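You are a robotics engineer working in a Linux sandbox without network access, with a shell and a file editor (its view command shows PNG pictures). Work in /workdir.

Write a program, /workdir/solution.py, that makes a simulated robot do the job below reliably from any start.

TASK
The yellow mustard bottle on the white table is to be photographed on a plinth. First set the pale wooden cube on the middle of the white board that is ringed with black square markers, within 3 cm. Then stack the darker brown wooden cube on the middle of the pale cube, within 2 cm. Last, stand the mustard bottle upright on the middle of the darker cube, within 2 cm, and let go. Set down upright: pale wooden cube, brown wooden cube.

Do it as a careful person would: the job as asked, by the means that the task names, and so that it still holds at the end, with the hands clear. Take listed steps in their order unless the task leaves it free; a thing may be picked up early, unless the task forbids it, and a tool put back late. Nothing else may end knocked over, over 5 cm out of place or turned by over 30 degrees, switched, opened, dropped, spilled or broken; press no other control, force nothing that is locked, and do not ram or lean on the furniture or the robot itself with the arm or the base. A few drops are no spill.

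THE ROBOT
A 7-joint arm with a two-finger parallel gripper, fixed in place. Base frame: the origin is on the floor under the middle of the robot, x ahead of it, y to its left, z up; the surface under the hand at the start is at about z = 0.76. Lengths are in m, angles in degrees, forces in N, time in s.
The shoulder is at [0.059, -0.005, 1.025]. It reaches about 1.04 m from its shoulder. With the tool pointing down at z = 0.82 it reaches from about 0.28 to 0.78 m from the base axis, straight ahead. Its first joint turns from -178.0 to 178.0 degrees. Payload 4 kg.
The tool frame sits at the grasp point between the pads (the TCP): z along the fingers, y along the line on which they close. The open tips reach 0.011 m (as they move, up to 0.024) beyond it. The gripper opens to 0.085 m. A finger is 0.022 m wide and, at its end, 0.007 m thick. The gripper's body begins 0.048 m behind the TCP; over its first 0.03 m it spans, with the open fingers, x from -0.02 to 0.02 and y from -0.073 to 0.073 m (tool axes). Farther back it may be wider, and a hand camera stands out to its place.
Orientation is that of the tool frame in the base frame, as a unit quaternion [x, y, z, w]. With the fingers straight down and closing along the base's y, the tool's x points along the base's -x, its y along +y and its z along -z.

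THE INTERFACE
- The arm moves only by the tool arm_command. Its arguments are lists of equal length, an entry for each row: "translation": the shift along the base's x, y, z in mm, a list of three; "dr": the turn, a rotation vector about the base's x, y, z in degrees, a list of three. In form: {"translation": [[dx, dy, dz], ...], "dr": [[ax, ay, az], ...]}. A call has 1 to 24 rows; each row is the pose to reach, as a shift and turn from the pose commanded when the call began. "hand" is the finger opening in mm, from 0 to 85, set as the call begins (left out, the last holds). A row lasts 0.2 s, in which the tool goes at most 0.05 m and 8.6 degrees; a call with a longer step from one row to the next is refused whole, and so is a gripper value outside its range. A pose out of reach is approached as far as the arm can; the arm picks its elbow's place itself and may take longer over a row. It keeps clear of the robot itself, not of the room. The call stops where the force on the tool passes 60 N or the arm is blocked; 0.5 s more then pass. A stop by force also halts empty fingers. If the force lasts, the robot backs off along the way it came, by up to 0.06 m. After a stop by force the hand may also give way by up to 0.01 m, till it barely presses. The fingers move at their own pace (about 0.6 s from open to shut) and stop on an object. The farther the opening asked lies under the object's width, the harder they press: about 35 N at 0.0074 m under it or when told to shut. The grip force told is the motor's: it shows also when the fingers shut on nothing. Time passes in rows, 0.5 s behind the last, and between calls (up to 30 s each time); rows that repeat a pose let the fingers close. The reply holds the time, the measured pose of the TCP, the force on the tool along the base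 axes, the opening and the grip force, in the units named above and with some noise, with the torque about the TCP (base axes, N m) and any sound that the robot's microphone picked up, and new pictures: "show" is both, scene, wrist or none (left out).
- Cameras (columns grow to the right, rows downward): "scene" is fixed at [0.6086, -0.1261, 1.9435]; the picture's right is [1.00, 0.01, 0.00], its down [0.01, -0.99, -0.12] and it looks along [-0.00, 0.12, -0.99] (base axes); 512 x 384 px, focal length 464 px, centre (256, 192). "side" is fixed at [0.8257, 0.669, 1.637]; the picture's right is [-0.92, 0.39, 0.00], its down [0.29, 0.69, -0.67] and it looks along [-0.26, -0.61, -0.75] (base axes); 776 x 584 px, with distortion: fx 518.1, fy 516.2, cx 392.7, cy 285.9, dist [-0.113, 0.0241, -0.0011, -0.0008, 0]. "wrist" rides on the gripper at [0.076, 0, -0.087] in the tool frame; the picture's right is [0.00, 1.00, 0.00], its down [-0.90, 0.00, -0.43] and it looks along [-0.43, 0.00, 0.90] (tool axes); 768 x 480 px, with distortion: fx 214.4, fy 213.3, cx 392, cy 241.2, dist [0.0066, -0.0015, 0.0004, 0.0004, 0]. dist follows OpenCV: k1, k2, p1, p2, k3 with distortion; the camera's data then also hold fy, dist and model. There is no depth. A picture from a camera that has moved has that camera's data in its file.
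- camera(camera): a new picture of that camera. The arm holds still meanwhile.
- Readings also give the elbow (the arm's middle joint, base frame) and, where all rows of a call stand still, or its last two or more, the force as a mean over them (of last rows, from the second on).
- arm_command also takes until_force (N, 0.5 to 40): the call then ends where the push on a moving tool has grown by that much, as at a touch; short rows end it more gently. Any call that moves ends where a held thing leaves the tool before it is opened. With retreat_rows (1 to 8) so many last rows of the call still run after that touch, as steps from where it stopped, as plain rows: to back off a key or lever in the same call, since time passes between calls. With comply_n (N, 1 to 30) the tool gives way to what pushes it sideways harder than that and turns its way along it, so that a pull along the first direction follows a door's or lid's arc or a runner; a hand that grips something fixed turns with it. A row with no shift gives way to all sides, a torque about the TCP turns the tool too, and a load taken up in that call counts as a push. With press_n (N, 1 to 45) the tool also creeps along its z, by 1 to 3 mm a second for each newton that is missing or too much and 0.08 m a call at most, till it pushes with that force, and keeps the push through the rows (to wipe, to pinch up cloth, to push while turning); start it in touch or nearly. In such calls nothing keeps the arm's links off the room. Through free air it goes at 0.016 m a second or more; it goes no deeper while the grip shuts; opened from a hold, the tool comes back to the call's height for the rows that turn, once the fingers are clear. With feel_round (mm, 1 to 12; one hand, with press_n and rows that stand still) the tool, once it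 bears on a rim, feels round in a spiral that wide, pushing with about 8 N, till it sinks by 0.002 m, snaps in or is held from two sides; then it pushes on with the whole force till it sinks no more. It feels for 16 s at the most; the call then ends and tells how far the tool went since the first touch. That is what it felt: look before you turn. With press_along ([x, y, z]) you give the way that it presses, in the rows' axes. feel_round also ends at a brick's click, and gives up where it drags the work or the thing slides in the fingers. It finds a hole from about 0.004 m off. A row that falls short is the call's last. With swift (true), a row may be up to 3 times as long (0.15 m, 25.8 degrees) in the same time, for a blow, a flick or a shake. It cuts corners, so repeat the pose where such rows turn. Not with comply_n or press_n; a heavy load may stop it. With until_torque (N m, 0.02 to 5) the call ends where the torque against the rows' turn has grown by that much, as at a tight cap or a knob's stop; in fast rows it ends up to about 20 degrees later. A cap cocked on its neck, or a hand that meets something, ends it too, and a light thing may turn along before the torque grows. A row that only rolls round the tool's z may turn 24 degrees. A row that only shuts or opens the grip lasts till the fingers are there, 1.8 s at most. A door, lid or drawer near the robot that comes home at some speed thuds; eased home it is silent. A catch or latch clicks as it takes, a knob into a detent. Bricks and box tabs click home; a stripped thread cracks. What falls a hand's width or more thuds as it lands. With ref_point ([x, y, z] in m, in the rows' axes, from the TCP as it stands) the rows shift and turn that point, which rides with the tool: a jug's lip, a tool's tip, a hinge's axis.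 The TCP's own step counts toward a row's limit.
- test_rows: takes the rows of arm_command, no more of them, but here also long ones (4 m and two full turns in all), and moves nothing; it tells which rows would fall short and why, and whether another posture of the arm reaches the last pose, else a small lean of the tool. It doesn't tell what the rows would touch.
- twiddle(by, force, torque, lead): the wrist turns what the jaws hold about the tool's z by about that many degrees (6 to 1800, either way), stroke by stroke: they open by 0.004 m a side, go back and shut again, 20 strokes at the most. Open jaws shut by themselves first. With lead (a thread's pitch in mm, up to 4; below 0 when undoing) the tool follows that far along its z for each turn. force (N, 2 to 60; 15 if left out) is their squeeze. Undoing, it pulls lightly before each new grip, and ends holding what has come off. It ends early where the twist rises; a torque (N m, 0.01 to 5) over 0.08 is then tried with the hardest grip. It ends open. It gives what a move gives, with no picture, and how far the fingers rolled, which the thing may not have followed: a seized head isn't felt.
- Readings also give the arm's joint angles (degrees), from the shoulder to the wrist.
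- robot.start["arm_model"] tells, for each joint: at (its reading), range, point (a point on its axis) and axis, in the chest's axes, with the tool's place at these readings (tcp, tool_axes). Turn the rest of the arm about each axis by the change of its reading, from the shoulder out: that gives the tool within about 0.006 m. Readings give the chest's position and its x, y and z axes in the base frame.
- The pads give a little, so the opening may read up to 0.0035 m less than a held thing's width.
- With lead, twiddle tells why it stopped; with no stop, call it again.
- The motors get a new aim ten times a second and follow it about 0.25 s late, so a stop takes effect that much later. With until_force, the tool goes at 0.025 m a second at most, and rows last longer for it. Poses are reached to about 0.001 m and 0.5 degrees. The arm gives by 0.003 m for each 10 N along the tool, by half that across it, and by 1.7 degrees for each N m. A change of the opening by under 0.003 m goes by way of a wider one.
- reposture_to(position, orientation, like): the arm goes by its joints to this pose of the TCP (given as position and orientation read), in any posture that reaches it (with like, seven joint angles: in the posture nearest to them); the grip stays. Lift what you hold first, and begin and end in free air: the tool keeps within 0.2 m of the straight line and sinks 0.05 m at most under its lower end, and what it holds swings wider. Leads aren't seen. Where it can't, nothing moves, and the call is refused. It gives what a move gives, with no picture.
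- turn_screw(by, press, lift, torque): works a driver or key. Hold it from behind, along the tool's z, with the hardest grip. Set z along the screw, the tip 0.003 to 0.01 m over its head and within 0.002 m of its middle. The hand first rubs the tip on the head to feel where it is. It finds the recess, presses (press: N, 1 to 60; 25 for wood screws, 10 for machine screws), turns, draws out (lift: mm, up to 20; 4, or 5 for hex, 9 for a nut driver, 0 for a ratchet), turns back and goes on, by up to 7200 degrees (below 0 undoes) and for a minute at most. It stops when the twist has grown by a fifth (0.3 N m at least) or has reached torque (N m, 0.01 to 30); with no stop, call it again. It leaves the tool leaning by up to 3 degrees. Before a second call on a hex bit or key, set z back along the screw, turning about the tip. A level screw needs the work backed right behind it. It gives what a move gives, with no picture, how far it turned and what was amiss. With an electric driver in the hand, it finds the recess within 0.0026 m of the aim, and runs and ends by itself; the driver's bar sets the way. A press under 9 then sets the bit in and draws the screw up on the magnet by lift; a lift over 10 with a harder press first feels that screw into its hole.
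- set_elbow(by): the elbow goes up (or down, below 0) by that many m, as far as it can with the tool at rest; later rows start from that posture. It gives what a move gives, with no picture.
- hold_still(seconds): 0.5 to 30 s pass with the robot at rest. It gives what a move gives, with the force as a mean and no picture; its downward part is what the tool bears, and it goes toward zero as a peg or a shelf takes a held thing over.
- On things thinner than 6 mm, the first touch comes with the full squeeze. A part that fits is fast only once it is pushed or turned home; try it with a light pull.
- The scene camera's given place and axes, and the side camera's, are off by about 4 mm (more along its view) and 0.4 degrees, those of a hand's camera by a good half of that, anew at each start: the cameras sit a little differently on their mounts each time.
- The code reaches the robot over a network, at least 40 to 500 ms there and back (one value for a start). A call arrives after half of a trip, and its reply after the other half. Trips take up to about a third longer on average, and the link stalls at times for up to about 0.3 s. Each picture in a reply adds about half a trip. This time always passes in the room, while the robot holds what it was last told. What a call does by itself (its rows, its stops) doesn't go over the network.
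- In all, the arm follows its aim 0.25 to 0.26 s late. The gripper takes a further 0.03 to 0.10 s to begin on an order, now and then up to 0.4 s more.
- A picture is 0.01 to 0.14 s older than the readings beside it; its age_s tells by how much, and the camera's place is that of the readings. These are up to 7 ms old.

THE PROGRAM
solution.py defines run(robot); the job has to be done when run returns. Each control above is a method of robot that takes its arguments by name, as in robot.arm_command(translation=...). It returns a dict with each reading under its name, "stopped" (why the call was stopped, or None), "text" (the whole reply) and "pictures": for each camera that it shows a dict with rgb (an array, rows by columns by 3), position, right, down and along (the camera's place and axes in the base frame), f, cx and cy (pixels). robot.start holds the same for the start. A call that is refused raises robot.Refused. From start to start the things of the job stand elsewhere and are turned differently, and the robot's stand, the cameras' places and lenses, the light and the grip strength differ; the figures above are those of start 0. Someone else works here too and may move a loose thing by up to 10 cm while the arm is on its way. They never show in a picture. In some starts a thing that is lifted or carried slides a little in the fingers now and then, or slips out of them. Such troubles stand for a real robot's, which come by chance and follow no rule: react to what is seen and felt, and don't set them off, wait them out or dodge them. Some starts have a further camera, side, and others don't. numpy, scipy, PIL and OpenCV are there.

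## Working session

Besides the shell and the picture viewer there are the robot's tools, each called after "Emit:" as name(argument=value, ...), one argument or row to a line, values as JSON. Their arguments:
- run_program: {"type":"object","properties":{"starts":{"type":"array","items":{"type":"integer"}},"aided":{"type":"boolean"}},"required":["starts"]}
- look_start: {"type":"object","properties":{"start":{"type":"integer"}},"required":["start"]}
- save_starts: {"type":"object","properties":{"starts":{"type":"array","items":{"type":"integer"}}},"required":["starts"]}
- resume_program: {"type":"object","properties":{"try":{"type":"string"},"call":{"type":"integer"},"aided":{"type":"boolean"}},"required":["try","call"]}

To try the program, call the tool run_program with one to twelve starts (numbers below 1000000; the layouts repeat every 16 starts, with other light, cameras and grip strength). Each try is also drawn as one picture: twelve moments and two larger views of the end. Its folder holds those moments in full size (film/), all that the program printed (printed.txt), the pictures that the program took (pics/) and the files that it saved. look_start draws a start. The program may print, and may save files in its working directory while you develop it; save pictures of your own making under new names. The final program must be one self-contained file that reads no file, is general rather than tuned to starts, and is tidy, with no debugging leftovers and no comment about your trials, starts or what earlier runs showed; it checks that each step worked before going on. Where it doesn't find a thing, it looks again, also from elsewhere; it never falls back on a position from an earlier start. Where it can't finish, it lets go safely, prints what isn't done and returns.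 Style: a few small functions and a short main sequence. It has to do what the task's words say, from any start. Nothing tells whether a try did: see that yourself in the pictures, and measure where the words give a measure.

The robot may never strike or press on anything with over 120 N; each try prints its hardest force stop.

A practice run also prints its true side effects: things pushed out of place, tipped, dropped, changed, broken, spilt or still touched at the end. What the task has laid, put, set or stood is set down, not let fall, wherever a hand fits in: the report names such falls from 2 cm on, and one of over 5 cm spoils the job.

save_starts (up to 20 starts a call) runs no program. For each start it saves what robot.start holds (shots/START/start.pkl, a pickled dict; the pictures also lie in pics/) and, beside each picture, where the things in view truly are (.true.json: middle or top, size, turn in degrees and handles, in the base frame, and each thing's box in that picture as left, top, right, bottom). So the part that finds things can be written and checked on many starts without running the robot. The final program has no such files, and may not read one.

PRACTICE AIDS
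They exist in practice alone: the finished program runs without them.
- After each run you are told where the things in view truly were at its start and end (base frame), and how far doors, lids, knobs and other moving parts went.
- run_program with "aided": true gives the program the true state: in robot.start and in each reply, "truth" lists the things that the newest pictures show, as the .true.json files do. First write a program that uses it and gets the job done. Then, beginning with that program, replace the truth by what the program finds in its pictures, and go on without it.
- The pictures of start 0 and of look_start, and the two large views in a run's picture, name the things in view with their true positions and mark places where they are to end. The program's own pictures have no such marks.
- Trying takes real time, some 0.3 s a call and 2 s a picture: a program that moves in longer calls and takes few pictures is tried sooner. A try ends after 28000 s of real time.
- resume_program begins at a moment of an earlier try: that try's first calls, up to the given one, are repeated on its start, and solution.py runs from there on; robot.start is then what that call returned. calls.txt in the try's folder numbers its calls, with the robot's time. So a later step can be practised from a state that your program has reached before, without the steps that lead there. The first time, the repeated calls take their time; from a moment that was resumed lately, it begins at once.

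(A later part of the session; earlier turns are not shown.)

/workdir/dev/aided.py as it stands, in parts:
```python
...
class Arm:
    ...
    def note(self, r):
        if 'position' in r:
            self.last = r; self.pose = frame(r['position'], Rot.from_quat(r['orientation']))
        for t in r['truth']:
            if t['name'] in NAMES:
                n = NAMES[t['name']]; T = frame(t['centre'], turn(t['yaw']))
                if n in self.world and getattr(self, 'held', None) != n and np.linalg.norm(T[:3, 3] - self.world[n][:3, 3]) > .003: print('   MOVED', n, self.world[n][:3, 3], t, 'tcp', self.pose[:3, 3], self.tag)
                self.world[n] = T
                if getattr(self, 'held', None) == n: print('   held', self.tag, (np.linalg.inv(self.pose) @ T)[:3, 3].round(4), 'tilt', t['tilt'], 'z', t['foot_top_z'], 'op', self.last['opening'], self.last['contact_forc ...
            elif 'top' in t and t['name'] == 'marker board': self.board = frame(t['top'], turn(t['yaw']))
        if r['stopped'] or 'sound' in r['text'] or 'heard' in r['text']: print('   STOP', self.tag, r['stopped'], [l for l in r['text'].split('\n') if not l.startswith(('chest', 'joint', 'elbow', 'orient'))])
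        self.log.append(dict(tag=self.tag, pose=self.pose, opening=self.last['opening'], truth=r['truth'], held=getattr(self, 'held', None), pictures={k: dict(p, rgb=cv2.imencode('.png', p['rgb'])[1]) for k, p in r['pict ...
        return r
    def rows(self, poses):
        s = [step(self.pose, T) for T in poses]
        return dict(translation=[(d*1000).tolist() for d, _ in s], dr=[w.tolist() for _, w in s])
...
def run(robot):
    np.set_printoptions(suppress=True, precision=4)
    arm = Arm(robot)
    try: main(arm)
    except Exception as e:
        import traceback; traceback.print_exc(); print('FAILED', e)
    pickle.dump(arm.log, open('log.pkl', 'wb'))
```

```bash
cd /workdir; grep -v "held" runs/003_start0/printed.txt | cut -c1-170
```

```text
survey err [-0.5 -0.9  0.4] [-0.2 -0.1 -0. ] q [0.5, 22.5, 2.2, 65.8, -1.4, 63.8, 0.8] elbow 1.4158
plan pale 0.43 (array([-0., 35.,  0.]), np.float64(61.999999999999986)) (array([ 0., 35., -0.]), np.float64(-0.7790046213454342))
pale high err [-0.2 -0.   0.3] [-0.   0.1  0.2] q [-13.7, 10.8, -8.9, 126.3, -51.6, 40.0, 106.8] elbow 1.4386
pale pre err [0.1 1.2 0.7] [ 0.   0.1 -0.3] q [-17.7, 23.4, -14.5, 132.4, -70.6, 28.0, 132.1] elbow 1.4122
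pale at err [ 0.2 -0.9 -0.6] [-0.1  0.1  0. ] q [-10.0, 38.1, -14.9, 132.4, -108.9, 22.4, 168.4] elbow 1.3553
pale lift err [-0.4 -0.3 -0.1] [0.  0.1 0.1] q [-14.3, 34.6, -20.6, 131.7, -98.2, 18.7, 156.6] elbow 1.3741
pale carry err [-0.1  0.9  0.2] [-0.2 -0.   0.2] q [-1.1, 44.6, 1.4, 97.3, -69.9, 15.4, 88.8] elbow 1.3218
pale over err [ 0.  -1.1  0.3] [ 0.3  0.1 -0.1] q [14.7, 62.0, 35.5, 64.2, -56.4, 32.1, 35.5] elbow 1.2186
pale near err [ 0.4 -0.3 -0.1] [-0.1  0.   0.1] q [14.3, 62.1, 34.3, 65.3, -57.1, 30.6, 36.9] elbow 1.2206
   STOP pale touch stopped in row 9: the force on the tool changed by as much as was asked; the commanded pose now lies on the row's line, as far along as the tool got ['
pale touch err [ -0.7   0.3 -10.6] [-0.2 -0.  -0.1] q [13.9, 62.8, 33.5, 65.1, -57.3, 30.0, 37.3] elbow 1.2111
pale back err [0.9 0.4 0.2] [0.  0.1 0. ] q [17.3, 50.8, 36.8, 72.9, -51.6, 34.6, 35.0] elbow 1.2884
plan dark 0.29 (array([ 0., 35., -0.]), np.float64(-8.000000000000028)) (array([ 0., 35., -0.]), np.float64(-0.999999999999997))
dark high err [-0.1 -0.4  0.3] [ 0.   0.2 -0.1] q [-14.3, 12.2, 47.0, 128.8, -67.2, 39.0, 104.4] elbow 1.4357
dark pre err [ 0.2  0.7 -0.5] [-0.1 -0.2  0.2] q [-21.9, 25.7, 41.9, 134.9, -92.8, 42.3, 132.1] elbow 1.4002
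dark at err [-0.7 -1.3  0.3] [-0.1  0.2  0.1] q [-21.3, 42.5, 37.9, 132.9, -113.2, 49.4, 145.2] elbow 1.3349
dark lift err [-0.3  0.6  0.3] [0.2 0.1 0.1] q [-20.5, 37.8, 38.8, 132.3, -108.0, 46.2, 140.5] elbow 1.3576
dark carry err [0.5 0.1 0.5] [ 0.1 -0.3 -0.4] q [-8.6, 43.5, -7.3, 101.6, -94.5, -5.0, 96.3] elbow 1.3324
dark over err [-0.9 -0.5  0.1] [-0.2  0.   0.1] q [-16.9, 60.9, -41.3, 58.9, -124.5, -40.1, 148.5] elbow 1.2325
dark near err [ 0.3 -0.1  0.1] [ 0.1 -0.1  0. ] q [-17.1, 61.3, -40.4, 60.6, -123.3, -38.2, 146.9] elbow 1.2284
   STOP dark touch stopped in row 10: the force on the tool changed by as much as was asked; the commanded pose now lies on the row's line, as far along as the tool got [
dark touch err [-0.6 -0.2 -9.9] [0.  0.3 0. ] q [-17.0, 61.8, -39.9, 61.3, -122.4, -36.8, 145.8] elbow 1.2274
dark back err [ 0.9  0.4 -0.4] [0. 0. 0.] q [-21.2, 51.6, -45.8, 66.6, -125.8, -43.6, 147.1] elbow 1.2914
plan bottle 0.15 (array([ 0., 60., -0.]), np.float64(-8.881784197001252e-15)) (array([ 0., 60., -0.]), np.float64(-0.9999999999999974))
bottle high err [ 0.5 -0.8  0.7] [ 0.1 -0.3  0.3] q [8.8, 35.0, -21.6, 100.2, -64.8, -32.8, 58.1] elbow 1.3721
bottle pre err [-0.   0.4  0.2] [-0.  -0.1 -0.2] q [7.6, 44.0, -23.1, 103.9, -48.1, -40.2, 42.7] elbow 1.3289
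bottle at err [-0.7 -0.5  0.2] [-0.   0.3 -0. ] q [7.1, 54.8, -21.9, 92.6, -43.7, -39.0, 43.2] elbow 1.2703
bottle lift err [-0.2  0.7 -0.3] [-0.1  0.  -0.1] q [7.5, 51.5, -20.9, 92.6, -47.4, -36.1, 45.8] elbow 1.2909
bottle carry err [-0.7 -0.  -0.1] [ 0.   0.  -0.2] q [1.6, 39.0, -7.9, 86.4, -60.2, -11.0, 60.0] elbow 1.35
bottle over err [ 0.8 -0.5 -1.4] [-0.1 -0.1  0.3] q [-5.2, 40.7, -8.0, 82.6, -55.8, -5.5, 59.0] elbow 1.3442
bottle near err [-0.6  0.2  1.1] [ 0.  -0.1  0.2] q [-8.5, 42.7, -14.0, 82.6, -56.7, -8.9, 62.9] elbow 1.3343
   STOP bottle touch stopped in row 9: the force on the tool changed by as much as was asked; the commanded pose now lies on the row's line, as far along as the tool got 
bottle touch err [-0.7  0.8 -9.7] [-0.1 -0.1  0.1] q [-10.0, 43.6, -16.4, 83.0, -54.2, -10.5, 61.7] elbow 1.3318
bottle back err [ 1.4 -0.7 -1.7] [-0.1  0.1 -0.1] q [-2.1, 29.6, -2.5, 91.5, -62.2, -2.1, 62.4] elbow 1.3908
end err [-0.7  0.7  1.2] [ 0.1  0.  -0.4] q [59.2, -9.6, 51.3, 100.4, 17.5, 41.6, -14.0] elbow 1.4397
```

View /workdir/runs/003_start0/film.png

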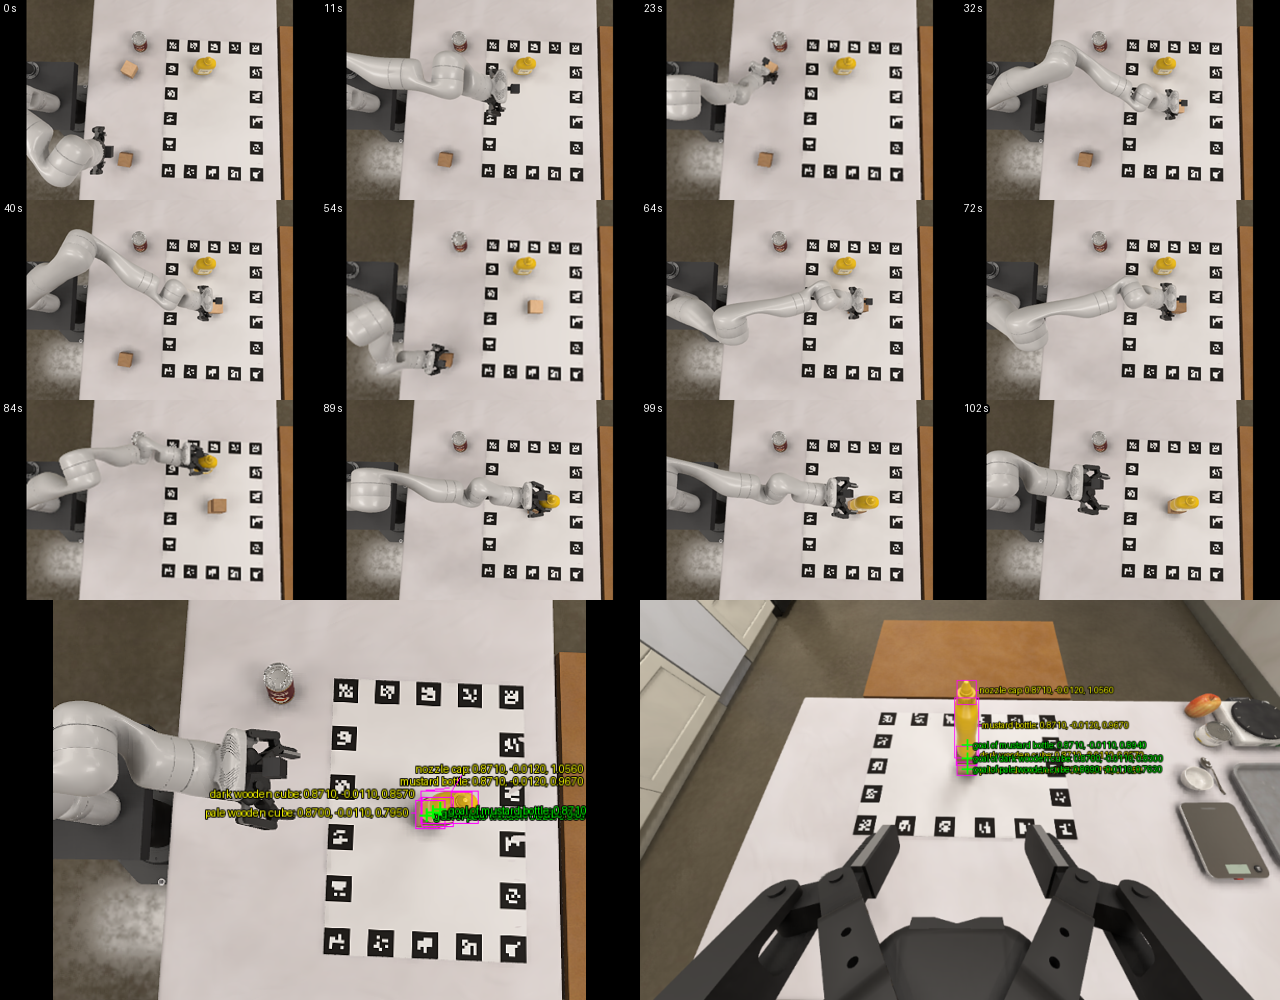

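```bash
cd /workdir; python3 - <<'EOF'
s=open('dev/aided.py').read()
s=s.replace("""    arm = Arm(robot)
""","""    global print
    import builtins, functools
    print = functools.partial(builtins.print, file=open('dev.txt', 'w'), flush=True)
    arm = Arm(robot)
""")
s=s.replace("    def rows(self, poses):","    def rows(self, poses):")
s=s.replace("if n in self.world and getattr","if n in self.world and 'back' not in self.tag and getattr")
open('dev/aided.py','w').write(s)
EOF
cp dev/aided.py solution.py
```

```text
(no output)
```

Emit:
run_program(
  starts=[1,2,3,4,5,6,7,8,9,10,13,14],
  aided=true,
)

```text
start 1: the program ran to its end; ended at 135 s after 94 calls; force stops 0; side effects: marker board was pushed out of place; picture: runs/004_start1/film.png
truly, at the start (base frame, m): pale wooden cube middle [0.354, 0.167, 0.792], turned 167.0 degrees; marker board top [0.728, 0.411, 0.763], turned 43.0 degrees; dark wooden cube middle [0.656, -0.069, 0.79], turned 67.0 degrees; mustard bottle middle [0.527, 0.641, 0.843], turned 45.0 degrees; soup can middle [0.25, 0.373, 0.811], turned 45.0 degrees
truly, at the end (base frame, m): pale wooden cube middle [0.803, 0.553, 0.795], turned 151.0 degrees; marker board top [0.804, 0.554, 0.763], turned 58.0 degrees; dark wooden cube middle [0.727, 0.409, 0.793], turned 151.0 degrees; mustard bottle middle [0.551, 0.726, 0.843], turned 60.0 degrees; marker board middle [0.804, 0.554, 0.761], turned 58.0 degrees; nozzle cap middle [0.551, 0.726, 0.932], turned 60.0 degrees
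truly, parts that move: scale power button slides from 0 (shut) to 2 (open) mm: -0 at the start, -0 to -0 on the way, -0 at the end; kitchen scale tare button slides from 0 (shut) to 2 (open) mm: -0 at the start, -0 to -0 on the way, -0 at the end
Traceback (most recent call last):
  File "solution.py", line 185, in run
    try: main(arm)
         ~~~~^^^^^
  File "solution.py", line 158, in main
    G, pre, P = plan(arm, name, goal, yaws); T0 = arm.world[name]
                ~~~~^^^^^^^^^^^^^^^^^^^^^^^
  File "solution.py", line 139, in plan
    raise RuntimeError('no plan')
RuntimeError: no plan

start 2: the program ran to its end; ended at 124 s after 75 calls; force stops 0; side effects: none; picture: runs/004_start2/film.png
truly, at the start (base frame, m): pale wooden cube middle [0.372, 0.274, 0.792], turned -64.0 degrees; marker board top [0.845, -0.011, 0.763], turned -2.0 degrees; dark wooden cube middle [0.535, -0.179, 0.79], turned 84.0 degrees; mustard bottle middle [0.782, 0.147, 0.843], turned 0.0 degrees
truly, at the end (base frame, m): pale wooden cube middle [0.846, -0.01, 0.795], turned 179.0 degrees; marker board top [0.845, -0.011, 0.763], turned -2.0 degrees; dark wooden cube middle [0.846, -0.008, 0.857], turned 89.0 degrees; mustard bottle middle [0.847, -0.009, 0.967], turned -1.0 degrees; nozzle cap middle [0.847, -0.009, 1.056], turned -1.0 degrees

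start 3: the program ran to its end; ended at 0 s after 1 calls; force stops 0; side effects: none; picture: runs/004_start3/film.png
truly, at the start (base frame, m): pale wooden cube middle [0.299, 0.279, 0.792], turned 118.0 degrees; marker board top [0.237, 0.755, 0.763], turned 88.0 degrees; dark wooden cube middle [0.351, 0.456, 0.79], turned 142.0 degrees; mustard bottle middle [0.036, 0.835, 0.843], turned 90.0 degrees
truly, at the end (base frame, m): pale wooden cube middle [0.299, 0.279, 0.792], turned 118.0 degrees; marker board top [0.237, 0.755, 0.763], turned 88.0 degrees; dark wooden cube middle [0.351, 0.456, 0.79], turned 142.0 degrees; mustard bottle middle [0.036, 0.835, 0.843], turned 90.0 degrees
Traceback (most recent call last):
  File "solution.py", line 185, in run
    try: main(arm)
         ~~~~^^^^^
  File "solution.py", line 148, in main
    arm.note(robot.reposture_to(position=H[:3, 3].tolist(), orientation=Rot.from_matrix(H[:3, :3]).as_quat().tolist(), like=[az, 10, 0, 80, 0, 80, 0]))
             ~~~~~~~~~~~~~~~~~~^^^^^^^^^^^^^^^^^^^^^^^^^^^^^^^^^^^^^^^^^^^^^^^^^^^^^^^^^^^^^^^^^^^^^^^^^^^^^^^^^^^^^^^^^^^^^^^^^^^^^^^^^^^^^^^^^^^^^^^
Refused: it found no way there; nothing moved

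start 4: the program ran to its end; ended at 150 s after 76 calls; force stops 0; side effects: none; picture: runs/004_start4/film.png
truly, at the start (base frame, m): pale wooden cube middle [0.31, -0.027, 0.792], turned 16.0 degrees; marker board top [0.83, -0.111, 0.763], turned -2.0 degrees; dark wooden cube middle [0.339, -0.167, 0.79], turned 128.0 degrees; mustard bottle middle [0.688, 0.213, 0.843], turned 0.0 degrees; nozzle cap middle [0.688, 0.213, 0.932], turned 0.0 degrees; soup can middle [0.466, 0.2, 0.811], turned 0.0 degrees
truly, at the end (base frame, m): pale wooden cube middle [0.831, -0.111, 0.795], turned -99.0 degrees; marker board top [0.83, -0.111, 0.763], turned -2.0 degrees; dark wooden cube middle [0.831, -0.111, 0.857], turned 81.0 degrees; mustard bottle middle [0.832, -0.109, 0.967], turned -9.0 degrees; nozzle cap middle [0.832, -0.109, 1.056], turned -9.0 degrees

start 5: the program ran to its end; ended at 109 s after 83 calls; force stops 0; side effects: none; picture: runs/004_start5/film.png
truly, at the start (base frame, m): pale wooden cube middle [0.351, 0.072, 0.792], turned -156.0 degrees; marker board top [0.755, -0.099, 0.763], turned -2.0 degrees; dark wooden cube middle [0.448, -0.016, 0.79], turned -57.0 degrees; mustard bottle middle [0.721, 0.082, 0.843], turned 0.0 degrees; nozzle cap middle [0.721, 0.082, 0.932], turned 0.0 degrees
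truly, at the end (base frame, m): pale wooden cube middle [0.756, -0.098, 0.795], turned -98.0 degrees; marker board top [0.755, -0.099, 0.763], turned -2.0 degrees; dark wooden cube middle [0.756, -0.098, 0.857], turned -8.0 degrees; mustard bottle middle [0.756, -0.098, 0.967], turned -8.0 degrees; nozzle cap middle [0.756, -0.098, 1.056], turned -8.0 degrees

start 6: the program ran to its end; ended at 123 s after 75 calls; force stops 0; side effects: none; picture: runs/004_start6/film.png
truly, at the start (base frame, m): pale wooden cube middle [0.429, 0.048, 0.792], turned 32.0 degrees; marker board top [0.834, -0.111, 0.763], turned -2.0 degrees; dark wooden cube middle [0.497, -0.467, 0.79], turned -141.0 degrees; mustard bottle middle [0.612, 0.277, 0.84], turned 0.0 degrees; soup can middle [0.47, 0.2, 0.811], turned 0.0 degrees
truly, at the end (base frame, m): pale wooden cube middle [0.834, -0.111, 0.795], turned 82.0 degrees; marker board top [0.834, -0.111, 0.763], turned -2.0 degrees; dark wooden cube middle [0.834, -0.112, 0.857], turned -98.0 degrees; mustard bottle middle [0.834, -0.113, 0.967], turned -8.0 degrees; nozzle cap middle [0.834, -0.113, 1.056], turned -8.0 degrees
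truly, parts that move: scale power button slides from 0 (shut) to 2 (open) mm: -0 at the start, -0 to -0 on the way, -0 at the end

start 7: the program ran to its end; ended at 51 s after 28 calls; force stops 0; side effects: marker board was pushed out of place; picture: runs/004_start7/film.png
truly, at the start (base frame, m): pale wooden cube middle [0.25, 0.25, 0.792], turned -100.0 degrees; marker board top [0.61, 0.528, 0.763], turned 43.0 degrees; dark wooden cube middle [0.5, 0.085, 0.79], turned 117.0 degrees; mustard bottle middle [0.515, 0.631, 0.843], turned 45.0 degrees; nozzle cap middle [0.515, 0.631, 0.932], turned 45.0 degrees; soup can middle [0.132, 0.491, 0.811], turned 45.0 degrees
truly, at the end (base frame, m): pale wooden cube middle [0.612, 0.529, 0.792], turned 134.0 degrees; marker board top [0.836, 0.713, 0.763], turned 54.0 degrees; dark wooden cube middle [0.5, 0.085, 0.79], turned 117.0 degrees; mustard bottle middle [0.722, 0.795, 0.843], turned 56.0 degrees; nozzle cap middle [0.722, 0.795, 0.932], turned 56.0 degrees; marker board middle [0.836, 0.713, 0.761], turned 54.0 degrees
Traceback (most recent call last):
  File "solution.py", line 185, in run
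    try: main(arm)
         ~~~~^^^^^
  File "solution.py", line 158, in main
    G, pre, P = plan(arm, name, goal, yaws); T0 = arm.world[name]
                ~~~~^^^^^^^^^^^^^^^^^^^^^^^
  File "solution.py", line 139, in plan
    raise RuntimeError('no plan')
RuntimeError: no plan

start 8: the program ran to its end; ended at 130 s after 88 calls; force stops 0; side effects: none; picture: runs/004_start8/film.png
truly, at the start (base frame, m): pale wooden cube middle [0.073, 0.639, 0.792], turned 171.0 degrees; marker board top [0.443, 0.696, 0.763], turned 43.0 degrees; dark wooden cube middle [0.373, 0.222, 0.79], turned -21.0 degrees; mustard bottle middle [0.301, 0.754, 0.843], turned 45.0 degrees; nozzle cap middle [0.301, 0.754, 0.932], turned 45.0 degrees; soup can middle [-0.036, 0.658, 0.811], turned 45.0 degrees
truly, at the end (base frame, m): pale wooden cube middle [0.443, 0.696, 0.795], turned 151.0 degrees; marker board top [0.443, 0.696, 0.763], turned 43.0 degrees; dark wooden cube middle [0.444, 0.698, 0.857], turned 62.0 degrees; mustard bottle middle [0.445, 0.697, 0.967], turned 59.0 degrees; nozzle cap middle [0.445, 0.697, 1.056], turned 59.0 degrees

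start 9: the program ran to its end; ended at 113 s after 75 calls; force stops 0; side effects: none; picture: runs/004_start9/film.png
truly, at the start (base frame, m): pale wooden cube middle [0.246, 0.395, 0.792], turned -88.0 degrees; marker board top [0.554, 0.584, 0.763], turned 43.0 degrees; dark wooden cube middle [0.297, 0.222, 0.79], turned -175.0 degrees; mustard bottle middle [0.483, 0.728, 0.843], turned 45.0 degrees
truly, at the end (base frame, m): pale wooden cube middle [0.557, 0.587, 0.795], turned -42.0 degrees; marker board top [0.555, 0.584, 0.763], turned 43.0 degrees; dark wooden cube middle [0.553, 0.585, 0.857], turned -42.0 degrees; mustard bottle middle [0.554, 0.584, 0.967], turned 45.0 degrees; nozzle cap middle [0.554, 0.584, 1.056], turned 45.0 degrees

start 10: the program ran to its end; ended at 109 s after 76 calls; force stops 0; side effects: none; picture: runs/004_start10/film.png
truly, at the start (base frame, m): pale wooden cube middle [0.265, 0.269, 0.792], turned -133.0 degrees; marker board top [0.664, 0.474, 0.763], turned 43.0 degrees; dark wooden cube middle [0.582, -0.012, 0.79], turned -44.0 degrees; mustard bottle middle [0.51, 0.75, 0.843], turned 45.0 degrees
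truly, at the end (base frame, m): pale wooden cube middle [0.665, 0.475, 0.795], turned 129.0 degrees; marker board top [0.664, 0.474, 0.763], turned 43.0 degrees; dark wooden cube middle [0.664, 0.476, 0.857], turned 39.0 degrees; mustard bottle middle [0.663, 0.476, 0.967], turned 39.0 degrees; nozzle cap middle [0.663, 0.476, 1.056], turned 39.0 degrees
truly, parts that move: scale power button slides from 0 (shut) to 2 (open) mm: -0 at the start, -0 to -0 on the way, -0 at the end; kitchen scale tare button slides from 0 (shut) to 2 (open) mm: -0 at the start, -0 to -0 on the way, -0 at the end

start 13: the program ran to its end; ended at 105 s after 76 calls; force stops 0; side effects: none; picture: runs/004_start13/film.png
truly, at the start (base frame, m): pale wooden cube middle [0.311, 0.537, 0.792], turned 58.0 degrees; marker board top [0.675, 0.588, 0.763], turned 43.0 degrees; dark wooden cube middle [0.506, 0.194, 0.79], turned -133.0 degrees; mustard bottle middle [0.416, 0.733, 0.843], turned 45.0 degrees; soup can middle [0.197, 0.55, 0.811], turned 45.0 degrees; nozzle cap middle [0.416, 0.733, 0.932], turned 45.0 degrees
truly, at the end (base frame, m): pale wooden cube middle [0.676, 0.589, 0.795], turned -46.0 degrees; marker board top [0.675, 0.588, 0.763], turned 43.0 degrees; dark wooden cube middle [0.676, 0.589, 0.857], turned -136.0 degrees; mustard bottle middle [0.676, 0.589, 0.967], turned 43.0 degrees; nozzle cap middle [0.676, 0.589, 1.056], turned 43.0 degrees

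start 14: the program ran to its end; ended at 108 s after 76 calls; force stops 0; side effects: none; picture: runs/004_start14/film.png
truly, at the start (base frame, m): pale wooden cube middle [0.278, 0.097, 0.792], turned 115.0 degrees; marker board top [0.847, -0.011, 0.763], turned -2.0 degrees; dark wooden cube middle [0.516, -0.054, 0.79], turned -147.0 degrees; mustard bottle middle [0.694, 0.081, 0.843], turned 0.0 degrees
truly, at the end (base frame, m): pale wooden cube middle [0.847, -0.011, 0.795], turned 179.0 degrees; marker board top [0.847, -0.011, 0.763], turned -2.0 degrees; dark wooden cube middle [0.847, -0.012, 0.857], turned 179.0 degrees; mustard bottle middle [0.847, -0.012, 0.967], turned -1.0 degrees; nozzle cap middle [0.847, -0.012, 1.056], turned -1.0 degrees
```

```bash
cd /workdir; cut -c1-200 runs/004_start7/dev.txt | uniq | sed -e "s/the commanded pose.*//" | awk '!/held/ || $0!=p {print} {p=$0}' | head -40; echo; grep -h "MOVED\|STOP" runs/004_start*/dev.txt | grep -v "touch stopped" | cut -c1-330
```

```text
survey err [-0.6 -1.4  1.5] [-0.2  0.2  0. ] q [44.0, 22.4, 0.4, 66.3, -0.3, 63.0, 0.2] elbow 1.4147
plan pale 1.3 (array([ 0., 35.,  0.]), np.float64(170.0)) (array([ 0., 35., -0.]), np.float64(43.83086067209258))
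pale high err [-1.3  2.  -1.1] [ 0.2 -0.1 -0.1] q [9.6, 32.1, -26.4, 95.4, -10.6, 81.2, 138.5] elbow 1.3824
pale pre err [ 2.  -0.6  0.3] [ 0.1 -0.1 -0.1] q [11.6, 39.3, -24.2, 101.1, -9.1, 68.7, 141.1] elbow 1.3518
pale at err [-0.7 -0.8 -0.9] [-0.1 -0.  -0.2] q [14.8, 46.0, -23.3, 109.2, -9.3, 53.4, 142.2] elbow 1.3198
   held pale shut [ 0.0018 -0.0004  0.0109] tilt 0 z [0.76, 0.824] op 0.06 [0.0, -0.1, 2.5] [-0.05, 0.14, -0.01]
   held pale lift [ 0.0015 -0.0005  0.0108] tilt 0 z [0.783, 0.847] op 0.06 [-0.7, 0.1, -1.2] [0.01, -0.05, 0.01]
pale lift err [0.1 0.  0.6] [ 0.1 -0.1 -0.2] q [14.1, 43.0, -24.3, 109.0, -9.7, 56.5, 141.3] elbow 1.3354
   held pale lift [ 0.0015 -0.0005  0.0108] tilt 0 z [0.783, 0.848] op 0.06 [-0.7, 0.1, -1.2] [0.01, -0.05, 0.01]
   held pale carry [-0.0089 -0.0001  0.0331] tilt 0 z [0.76, 0.824] op 0.06 [-5.2, -2.5, 2.9] [-0.04, 0.15, 0.1]
   MOVED bottle [0.515 0.631 0.843] {'name': 'mustard bottle', 'centre': [0.609, 0.708, 0.843], 'size': [0.091, 0.055, 0.16], 'yaw': 49.0, 'tilt': 0, 'foot_top_z': [0.763, 0.923]} tcp [0.4816 0.4274 0
pale carry err [ 2.2  1.3 -0.7] [ 0.2  0.1 -0. ] q [21.2, 45.5, -15.4, 97.9, -46.3, 25.0, 97.9] elbow 1.3209
   held pale carry [-0.0089 -0.0001  0.0331] tilt 0 z [0.76, 0.824] op 0.06 [-5.2, -2.5, 2.9] [-0.04, 0.15, 0.1]
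   held pale over [-0.0088 -0.0006  0.033 ] tilt 0 z [0.76, 0.824] op 0.06 [-3.2, -1.6, 3.8] [-0.11, 0.04, 0.06]
   MOVED bottle [0.609 0.708 0.843] {'name': 'mustard bottle', 'centre': [0.722, 0.795, 0.843], 'size': [0.091, 0.055, 0.16], 'yaw': 56.0, 'tilt': 0, 'foot_top_z': [0.763, 0.923]} tcp [0.6069 0.5247 0
pale over err [-0.2  0.1 -0.5] [ 0.4 -0.   0.2] q [56.6, 54.8, 24.5, 76.5, -50.3, 22.3, 38.1] elbow 1.264
   held pale over [-0.0088 -0.0006  0.033 ] tilt 0 z [0.76, 0.824] op 0.06 [-3.2, -1.6, 3.8] [-0.11, 0.04, 0.06]
   held pale near [-0.0142  0.0002  0.0428] tilt 0 z [0.76, 0.824] op 0.06 [-0.8, 0.1, 3.2] [0.01, 0.06, 0.0]
pale near err [-0.5 -0.7 -0.1] [-0.2  0.2 -0. ] q [56.8, 53.1, 24.5, 78.1, -49.9, 22.2, 38.1] elbow 1.2748
   held pale touch [-0.0142  0.0002  0.0428] tilt 0 z [0.76, 0.824] op 0.06 [-0.6, -0.4, 0.8] [0.07, -0.03, 0.01]
   STOP pale touch stopped in row 4: the force on the tool changed by as much as was asked; 
pale touch err [ -0.5  -0.6 -18.1] [-0.2  0.2 -0. ] q [56.8, 53.1, 24.4, 78.1, -49.8, 22.1, 38.1] elbow 1.277
   held pale touch [-0.0142  0.0002  0.0428] tilt 0 z [0.76, 0.824] op 0.06 [-0.6, -0.4, 0.8] [0.07, -0.03, 0.01]
   held pale open [-0.0148  0.0004  0.0436] tilt 0 z [0.76, 0.824] op 0.0854 [0.5, 0.3, -0.5] [-0.02, -0.03, -0.02]
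pale back err [-1.1  0.2  0.6] [0. 0. 0.] q [61.4, 41.5, 30.8, 83.0, -42.8, 29.5, 32.3] elbow 1.3385
FAILED no plan

   MOVED pale [0.354 0.167 0.792] {'name': 'pale wooden cube', 'centre': [0.376, 0.178, 0.792], 'size': [0.06, 0.06, 0.064], 'yaw': 166.0, 'tilt': 0, 'foot_top_z': [0.76, 0.824]} tcp [0.3631 0.2107 0.8759] pale pre
   MOVED pale [0.376 0.178 0.792] {'name': 'pale wooden cube', 'centre': [0.413, 0.198, 0.792], 'size': [0.06, 0.06, 0.064], 'yaw': 164.0, 'tilt': 0, 'foot_top_z': [0.76, 0.824]} tcp [0.3631 0.2107 0.8759] pale pre
   MOVED pale [0.728 0.41  0.795] {'name': 'pale wooden cube', 'centre': [0.793, 0.527, 0.795], 'size': [0.06, 0.06, 0.064], 'yaw': 148.0, 'tilt': 0, 'foot_top_z': [0.763, 0.827]} tcp [0.6996 0.2434 0.8238] dark carry
   MOVED bottle [0.527 0.641 0.843] {'name': 'mustard bottle', 'centre': [0.547, 0.71, 0.843], 'size': [0.091, 0.055, 0.16], 'yaw': 58.0, 'tilt': 0, 'foot_top_z': [0.763, 0.923]} tcp [0.6996 0.2434 0.8238] dark carry
   MOVED pale [0.793 0.527 0.795] {'name': 'pale wooden cube', 'centre': [0.803, 0.553, 0.795], 'size': [0.06, 0.06, 0.064], 'yaw': 151.0, 'tilt': 0, 'foot_top_z': [0.763, 0.827]} tcp [0.7253 0.4004 0.8852] dark over
   MOVED bottle [0.547 0.71  0.843] {'name': 'mustard bottle', 'centre': [0.551, 0.726, 0.843], 'size': [0.091, 0.055, 0.16], 'yaw': 60.0, 'tilt': 0, 'foot_top_z': [0.763, 0.923]} tcp [0.7253 0.4004 0.8852] dark over
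   MOVED dark [ 0.448 -0.016  0.79 ] {'name': 'dark wooden cube', 'centre': [0.434, 0.042, 0.79], 'size': [0.058, 0.058, 0.06], 'yaw': -62.0, 'tilt': 0, 'foot_top_z': [0.76, 0.82]} tcp [0.4235 0.0213 0.8733] dark pre
   MOVED dark [0.434 0.042 0.79 ] {'name': 'dark wooden cube', 'centre': [0.432, 0.05, 0.79], 'size': [0.058, 0.058, 0.06], 'yaw': -62.0, 'tilt': 0, 'foot_top_z': [0.76, 0.82]} tcp [0.4135 0.0807 0.9546] dark high
   MOVED bottle [0.515 0.631 0.843] {'name': 'mustard bottle', 'centre': [0.609, 0.708, 0.843], 'size': [0.091, 0.055, 0.16], 'yaw': 49.0, 'tilt': 0, 'foot_top_z': [0.763, 0.923]} tcp [0.4816 0.4274 0.8243] pale carry
   MOVED bottle [0.609 0.708 0.843] {'name': 'mustard bottle', 'centre': [0.722, 0.795, 0.843], 'size': [0.091, 0.055, 0.16], 'yaw': 56.0, 'tilt': 0, 'foot_top_z': [0.763, 0.923]} tcp [0.6069 0.5247 0.8241] pale over
   MOVED pale [0.073 0.639 0.792] {'name': 'pale wooden cube', 'centre': [0.058, 0.61, 0.792], 'size': [0.06, 0.06, 0.064], 'yaw': 174.0, 'tilt': 0, 'foot_top_z': [0.76, 0.824]} tcp [0.117  0.6307 0.8753] pale pre
   MOVED pale [0.058 0.61  0.792] {'name': 'pale wooden cube', 'centre': [0.043, 0.581, 0.792], 'size': [0.06, 0.06, 0.064], 'yaw': 176.0, 'tilt': 0, 'foot_top_z': [0.76, 0.824]} tcp [0.117  0.6307 0.8753] pale pre
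   MOVED pale [0.043 0.581 0.792] {'name': 'pale wooden cube', 'centre': [0.028, 0.552, 0.792], 'size': [0.06, 0.06, 0.064], 'yaw': 177.0, 'tilt': 0, 'foot_top_z': [0.76, 0.824]} tcp [0.0842 0.5899 1.0009] pale high
```

View /workdir/runs/004_start7/film.png

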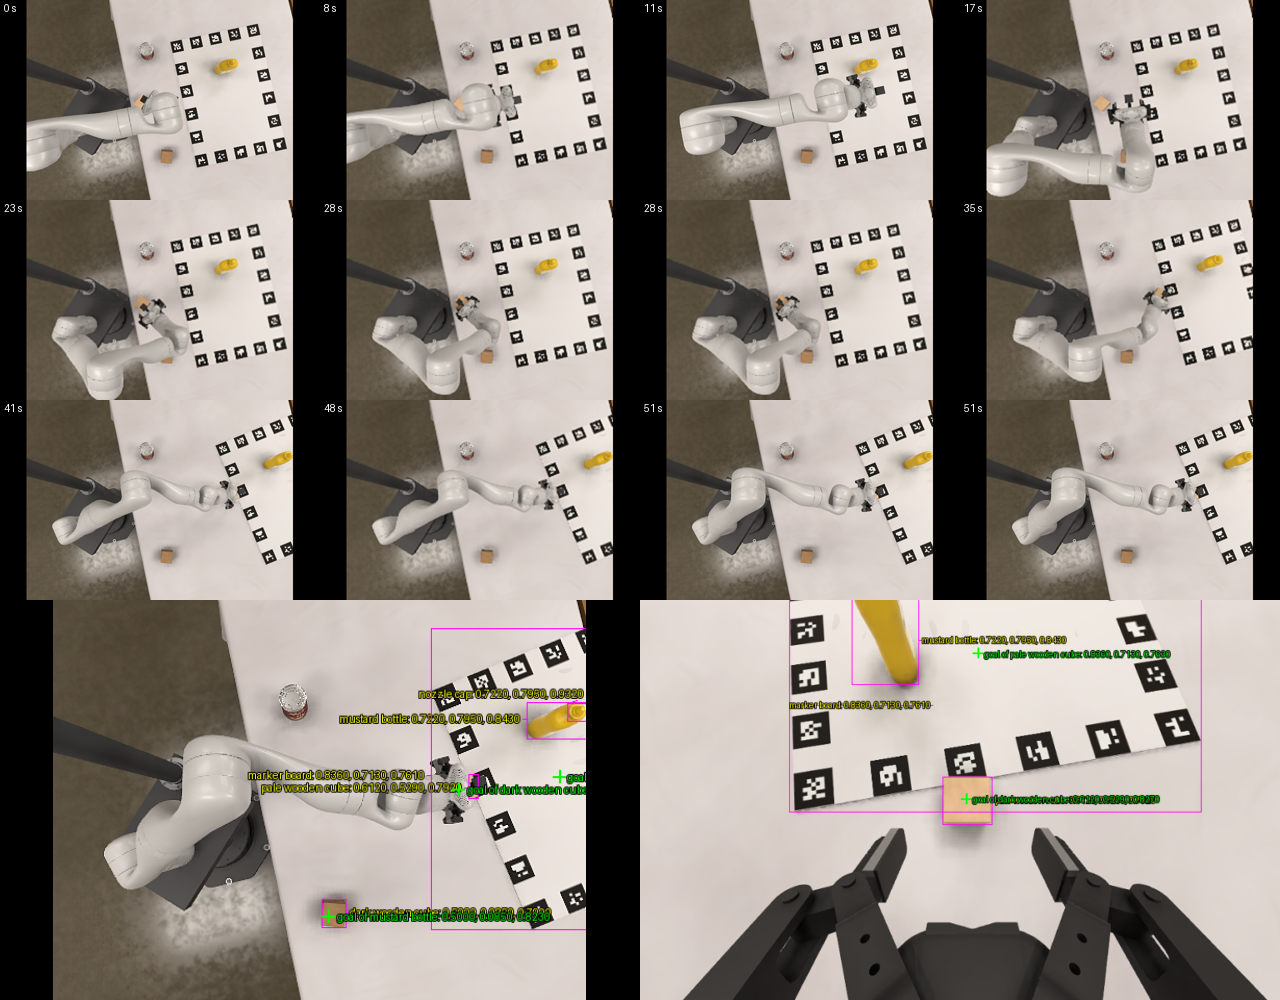

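```bash
cd /workdir; cat > dev/slides.py <<'EOF'
import pickle,sys,numpy as np
N={'pale':'pale wooden cube','dark':'dark wooden cube','bottle':'mustard bottle'}
for d in sys.argv[1:]:
    log=pickle.load(open(d+'/log.pkl','rb')); ref=None; prev=None
    for e in log:
        if not e['held']: ref=None; continue
        t=[t for t in e['truth'] if t['name']==N[e['held']]]
        if not t: continue
        t=t[0]; rel=np.linalg.inv(e['pose'])@np.r_[t['centre'],1]
        if ref is None: ref=rel; tl=0
        if np.linalg.norm(rel-ref)>.003 or abs(t['tilt']-tl)>1:
            print(d[-7:],e['tag'],'slid',(e['pose'][:3,:3]@(rel-ref)[:3]*1000).round(0),'tilt',t['tilt'],'foot',t['foot_top_z'][0],'open',e['opening']); ref=rel; tl=t['tilt']
EOF
python3 dev/slides.py runs/004_start*; grep -h "plan\|short" runs/004_start*/dev.txt | sed -e 's/np.float64//g; s/array//g' | sed -E 's/([0-9]+)\.[0-9]{4,}/\1/g' | cut -c1-200; grep "touch err" runs/004_start*/dev.txt | awk '{print $NF}' | sort | head -3;  grep -h "elbow" runs/004_start*/dev.txt | awk '{print $NF}' | sort | head -3
```

```text
_start1 pale open slid [  4.  -4. -18.] tilt 0 foot 0.763 open 0.0853
_start1 dark carry slid [  2.   2. -29.] tilt 0 foot 0.76 open 0.0582
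_start1 dark open slid [  0.  -1. -55.] tilt 0 foot 0.763 open 0.0852
start13 pale lift slid [  1.  -0. -17.] tilt 0 foot 0.765 open 0.0599
start13 bottle over slid [-1. -2. -2.] tilt 1 foot 0.904 open 0.0544
start14 pale lift slid [ 0. -0. -5.] tilt 0 foot 0.781 open 0.0599
start14 dark lift slid [-0. -0. -8.] tilt 0 foot 0.778 open 0.0583
start14 dark carry slid [-0.  0. -6.] tilt 2 foot 0.816 open 0.0583
start14 dark open slid [ 0. -1. -1.] tilt 0 foot 0.827 open 0.0854
_start2 pale carry slid [ -0.  -1. -11.] tilt 1 foot 0.773 open 0.0601
_start2 dark over slid [ 0.  1. -6.] tilt 0 foot 0.843 open 0.0577
_start7 pale carry slid [  1.   4. -24.] tilt 0 foot 0.76 open 0.06
_start7 pale near slid [  1.   1. -11.] tilt 0 foot 0.76 open 0.06
_start8 pale carry slid [-1. -1. -3.] tilt 1 foot 0.78 open 0.0601
_start8 bottle touch slid [-1. -2. -3.] tilt 1 foot 0.887 open 0.0545
_start9 pale carry slid [ -0.  -1. -21.] tilt 0 foot 0.763 open 0.0599
_start9 dark over slid [-13. -14. -23.] tilt 0 foot 0.827 open 0.0583
_start9 bottle over slid [-1. -2. -3.] tilt 1 foot 0.906 open 0.0546
plan pale 1.47 (([ 0., 35.,  0.]), (-103)) (([-0., 35.,  0.]), (31))
plan pale 0.5 (([ 0., 35., -0.]), (74.0)) (([ 0., 35.,  0.]), (31))
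    would fall short: row 17, 18, 19, 20, 21, 22, 23, 24 (row 17: joint 1 at its end (1 is at the shoulder); short by 0.008 m and 0.0 degrees; another posture of the arm reaches the last pose)
    would fall short: row 15, 16, 17, 18, 19, 20, 21, 22, 23, 24 (row 15: joint 1 at its end (1 is at the shoulder); short by 0.003 m and 0.0 degrees; another posture of the arm reaches the last pose)
    would fall short: row 15, 16, 17, 18, 19, 20, 21, 22, 23, 24 (row 15: joint 1 at its end (1 is at the shoulder); short by 0.011 m and 0.0 degrees; another posture of the arm reaches the last pose)
    would fall short: row 3, 4, 5, 6, 7, 8, 9, 10, 11, 12, 13, 14, 15, 16, 17, 18, 19, 20, 21, 22, 23, 24 (row 3: joint 1 at its end (1 is at the shoulder); short by 0.008 m and 1.0 degrees; another p
    would fall short: row 22, 23, 24 (row 22: joint 1 at its end (1 is at the shoulder); short by 0.006 m and 0.0 degrees; another posture of the arm reaches the last pose)
    would fall short: row 13, 14, 15, 16, 23, 24 (row 13: joint 1 at its end (1 is at the shoulder); short by 0.009 m and 0.0 degrees; another posture of the arm reaches the last pose)
    would fall short: row 13, 14, 15, 16, 17, 18, 19, 20, 21, 22, 23, 24 (row 13: joint 1 at its end (1 is at the shoulder); short by 0.011 m and 0.0 degrees; another posture of the arm reaches the la
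    would fall short: row 3, 4, 5, 6, 7, 8, 9, 10, 11, 12, 13, 14, 15, 16, 17, 18, 19, 20, 21, 22, 23, 24 (row 3: joint 1 at its end (1 is at the shoulder); short by 0.014 m and 2.0 degrees; another p
    would fall short: row 3, 4, 5, 6, 7, 8, 9, 10, 11, 12, 13, 14, 15, 16, 17, 18, 19, 20, 21, 22, 23, 24 (row 3: joint 1 at its end (1 is at the shoulder); short by 0.015 m and 2.0 degrees; another p
plan pale 1.07 (([ 0., 45.,  0.]), (33)) (([ 0., 45.,  0.]), (46))
    would fall short: row 24 (row 24: joint 1 at its end (1 is at the shoulder); short by 0.031 m and 3.0 degrees; another posture of the arm reaches the last pose)
plan dark 0.62 (([-0., 35.,  0.]), (-23.0)) (([ 0., 35.,  0.]), (60))
    would fall short: row 16, 17, 18, 19, 20, 21, 22, 23, 24 (row 16: joint 1 at its end (1 is at the shoulder); short by 0.004 m and 0.0 degrees; another posture of the arm reaches the last pose)
    would fall short: row 4, 5, 6, 7, 8, 9, 10, 11, 12, 13, 14, 15, 16, 17, 18, 19, 20, 21, 22, 23, 24 (row 4: joint 1 at its end (1 is at the shoulder); short by 0.009 m and 8.0 degrees; another post
    would fall short: row 16, 17, 18, 19, 20, 21, 22, 23, 24 (row 16: joint 1 at its end (1 is at the shoulder); short by 0.008 m and 1.0 degrees; another posture of the arm reaches the last pose)
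    would fall short: row 4, 5, 6, 7, 8, 9, 10, 11, 12, 13, 14, 15, 16, 17, 18, 19, 20, 21, 22, 23, 24 (row 4: joint 1 at its end (1 is at the shoulder); short by 0.005 m and 7.0 degrees; another post
FAILED no plan
plan pale 0.94 (([ 0., 35., -0.]), (136)) (([ 0., 35.,  0.]), (38))
plan dark 0.47 (([ 0., 35.,  0.]), (-43)) (([ 0., 35.,  0.]), (39))
plan bottle 0.16 (([ 0., 60., -0.]), (44)) (([ 0., 60.,  0.]), (39))
plan pale 0.92 (([-0., 35.,  0.]), (148.0)) (([-0., 35.,  0.]), (43))
plan dark 0.26 (([ 0., 35.,  0.]), (47.0)) (([-0., 35.,  0.]), (43))
plan bottle 0.21 (([-0., 60.,  0.]), (45.0)) (([ 0., 60.,  0.]), (43))
plan pale 0.99 (([-0., 35., -0.]), (-64)) (([-0., 35., -0.]), (-0))
plan dark 0.44 (([ 0., 35., -0.]), (32)) (([ 0., 35.,  0.]), (-1))
plan bottle 0.08 (([-0., 60.,  0.]), (6e-15)) (([-0., 60.,  0.]), (-1))
plan pale 0.83 (([-0., 35.,  0.]), (116.0)) (([-0., 35.,  0.]), (-0))
plan dark 0.16 (([ 0., 35., -0.]), (-6)) (([ 0., 35., -0.]), (-0))
plan bottle 0.13 (([ 0., 60., -0.]), (-1e-14)) (([ 0., 60., -0.]), (-0))
plan pale 1.25 (([ 0., 35., -0.]), (105)) (([ 0., 35., -0.]), (-8))
plan dark 0.77 (([ 0., 35.,  0.]), (38)) (([ 0., 35.,  0.]), (-8))
plan bottle 0.21 (([ 0., 60., -0.]), (-1e-14)) (([ 0., 60.,  0.]), (-8))
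plan pale 0.89 (([-0., 35.,  0.]), (-66.0)) (([-0., 35., -0.]), (-8))
plan dark 0.61 (([-0., 35.,  0.]), (-57.0)) (([-0., 35.,  0.]), (-7))
plan dark 0.76 (([-0., 35.,  0.]), (-62.0)) (([-0., 35.,  0.]), (-8))
plan dark 0.8 (([-0., 35.,  0.]), (-62.0)) (([ 0., 35., -0.]), (-8))
plan bottle 0.08 (([ 0., 60.,  0.]), (-8e-16)) (([ 0., 60.,  0.]), (-8))
plan pale 0.73 (([ 0., 35., -0.]), (-58)) (([-0., 35.,  0.]), (-8))
plan dark 0.05 (([ 0., 35.,  0.]), (-51.0)) (([-0., 35.,  0.]), (-7))
plan bottle 0.3 (([ 0., 60.,  0.]), (-7e-15)) (([-0., 60.,  0.]), (-8))
plan pale 1.3 (([ 0., 35.,  0.]), (170.0)) (([ 0., 35., -0.]), (43))
FAILED no plan
plan pale 0.91 (([-0., 35.,  0.]), (171.0)) (([ 0., 35., -0.]), (61))
plan pale 0.06 (([ 0., 35.,  0.]), (85)) (([ 0., 35., -0.]), (61))
plan pale 0.07 (([-0., 35., -0.]), (87)) (([ 0., 35., -0.]), (61))
    would fall short: row 13 (row 13: joint 6, 7 at its end (1 is at the shoulder); short by 0.033 m and 0.0 degrees; another posture of the arm reaches the last pose)
    would fall short: row 12, 13, 14, 15, 16, 17, 18 (row 12: joint 6, 7 at its end (1 is at the shoulder); short by 0.008 m and 0.0 degrees; another posture of the arm reaches the last pose)
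    would fall short: row 12, 13 (row 12: joint 6, 7 at its end (1 is at the shoulder); short by 0.011 m and 0.0 degrees; another posture of the arm reaches the last pose)
plan dark 1.29 (([ 0., 25., -0.]), (-21.0)) (([ 0., 25., -0.]), (60))
plan bottle 0.3 (([ 0., 60., -0.]), (44)) (([ 0., 60.,  0.]), (62))
plan pale 0.7 (([ 0., 35., -0.]), (1)) (([-0., 35.,  0.]), (49))
plan dark 1.42 (([ 0., 35.,  0.]), (-85.0)) (([ 0., 35., -0.]), (48))
plan bottle 0.16 (([ 0., 60., -0.]), (44)) (([ 0., 60.,  0.]), (48))
1.0343
1.0558
1.0657
0.9561
0.9621
0.9766
```

```bash
cd /workdir; cat > dev/sheet.py <<'EOF'
import pickle,sys,numpy as np,cv2
log=pickle.load(open(sys.argv[1]+'/log.pkl','rb')); ims=[]
pat=sys.argv[2].split(',') if len(sys.argv)>2 else ['']
for e in log:
    if 'wrist' in e['pictures'] and any(p in e['tag'] for p in pat):
        im=cv2.imdecode(e['pictures']['wrist']['rgb'],1)[:,:,::-1][:400,150:630].copy()
        im=cv2.resize(im,None,fx=.66,fy=.66,interpolation=cv2.INTER_AREA); cv2.putText(im,e['tag'],(5,20),0,.6,(0,0,255),2); ims.append(im)
while len(ims)%6: ims.append(ims[0]*0)
cv2.imwrite('/tmp/a.png',np.vstack([np.hstack(ims[i:i+6]) for i in range(0,len(ims),6)]))
EOF
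python3 dev/sheet.py runs/004_start9 high,pre,' at',lift,over,back
```

```text
(no output)
```

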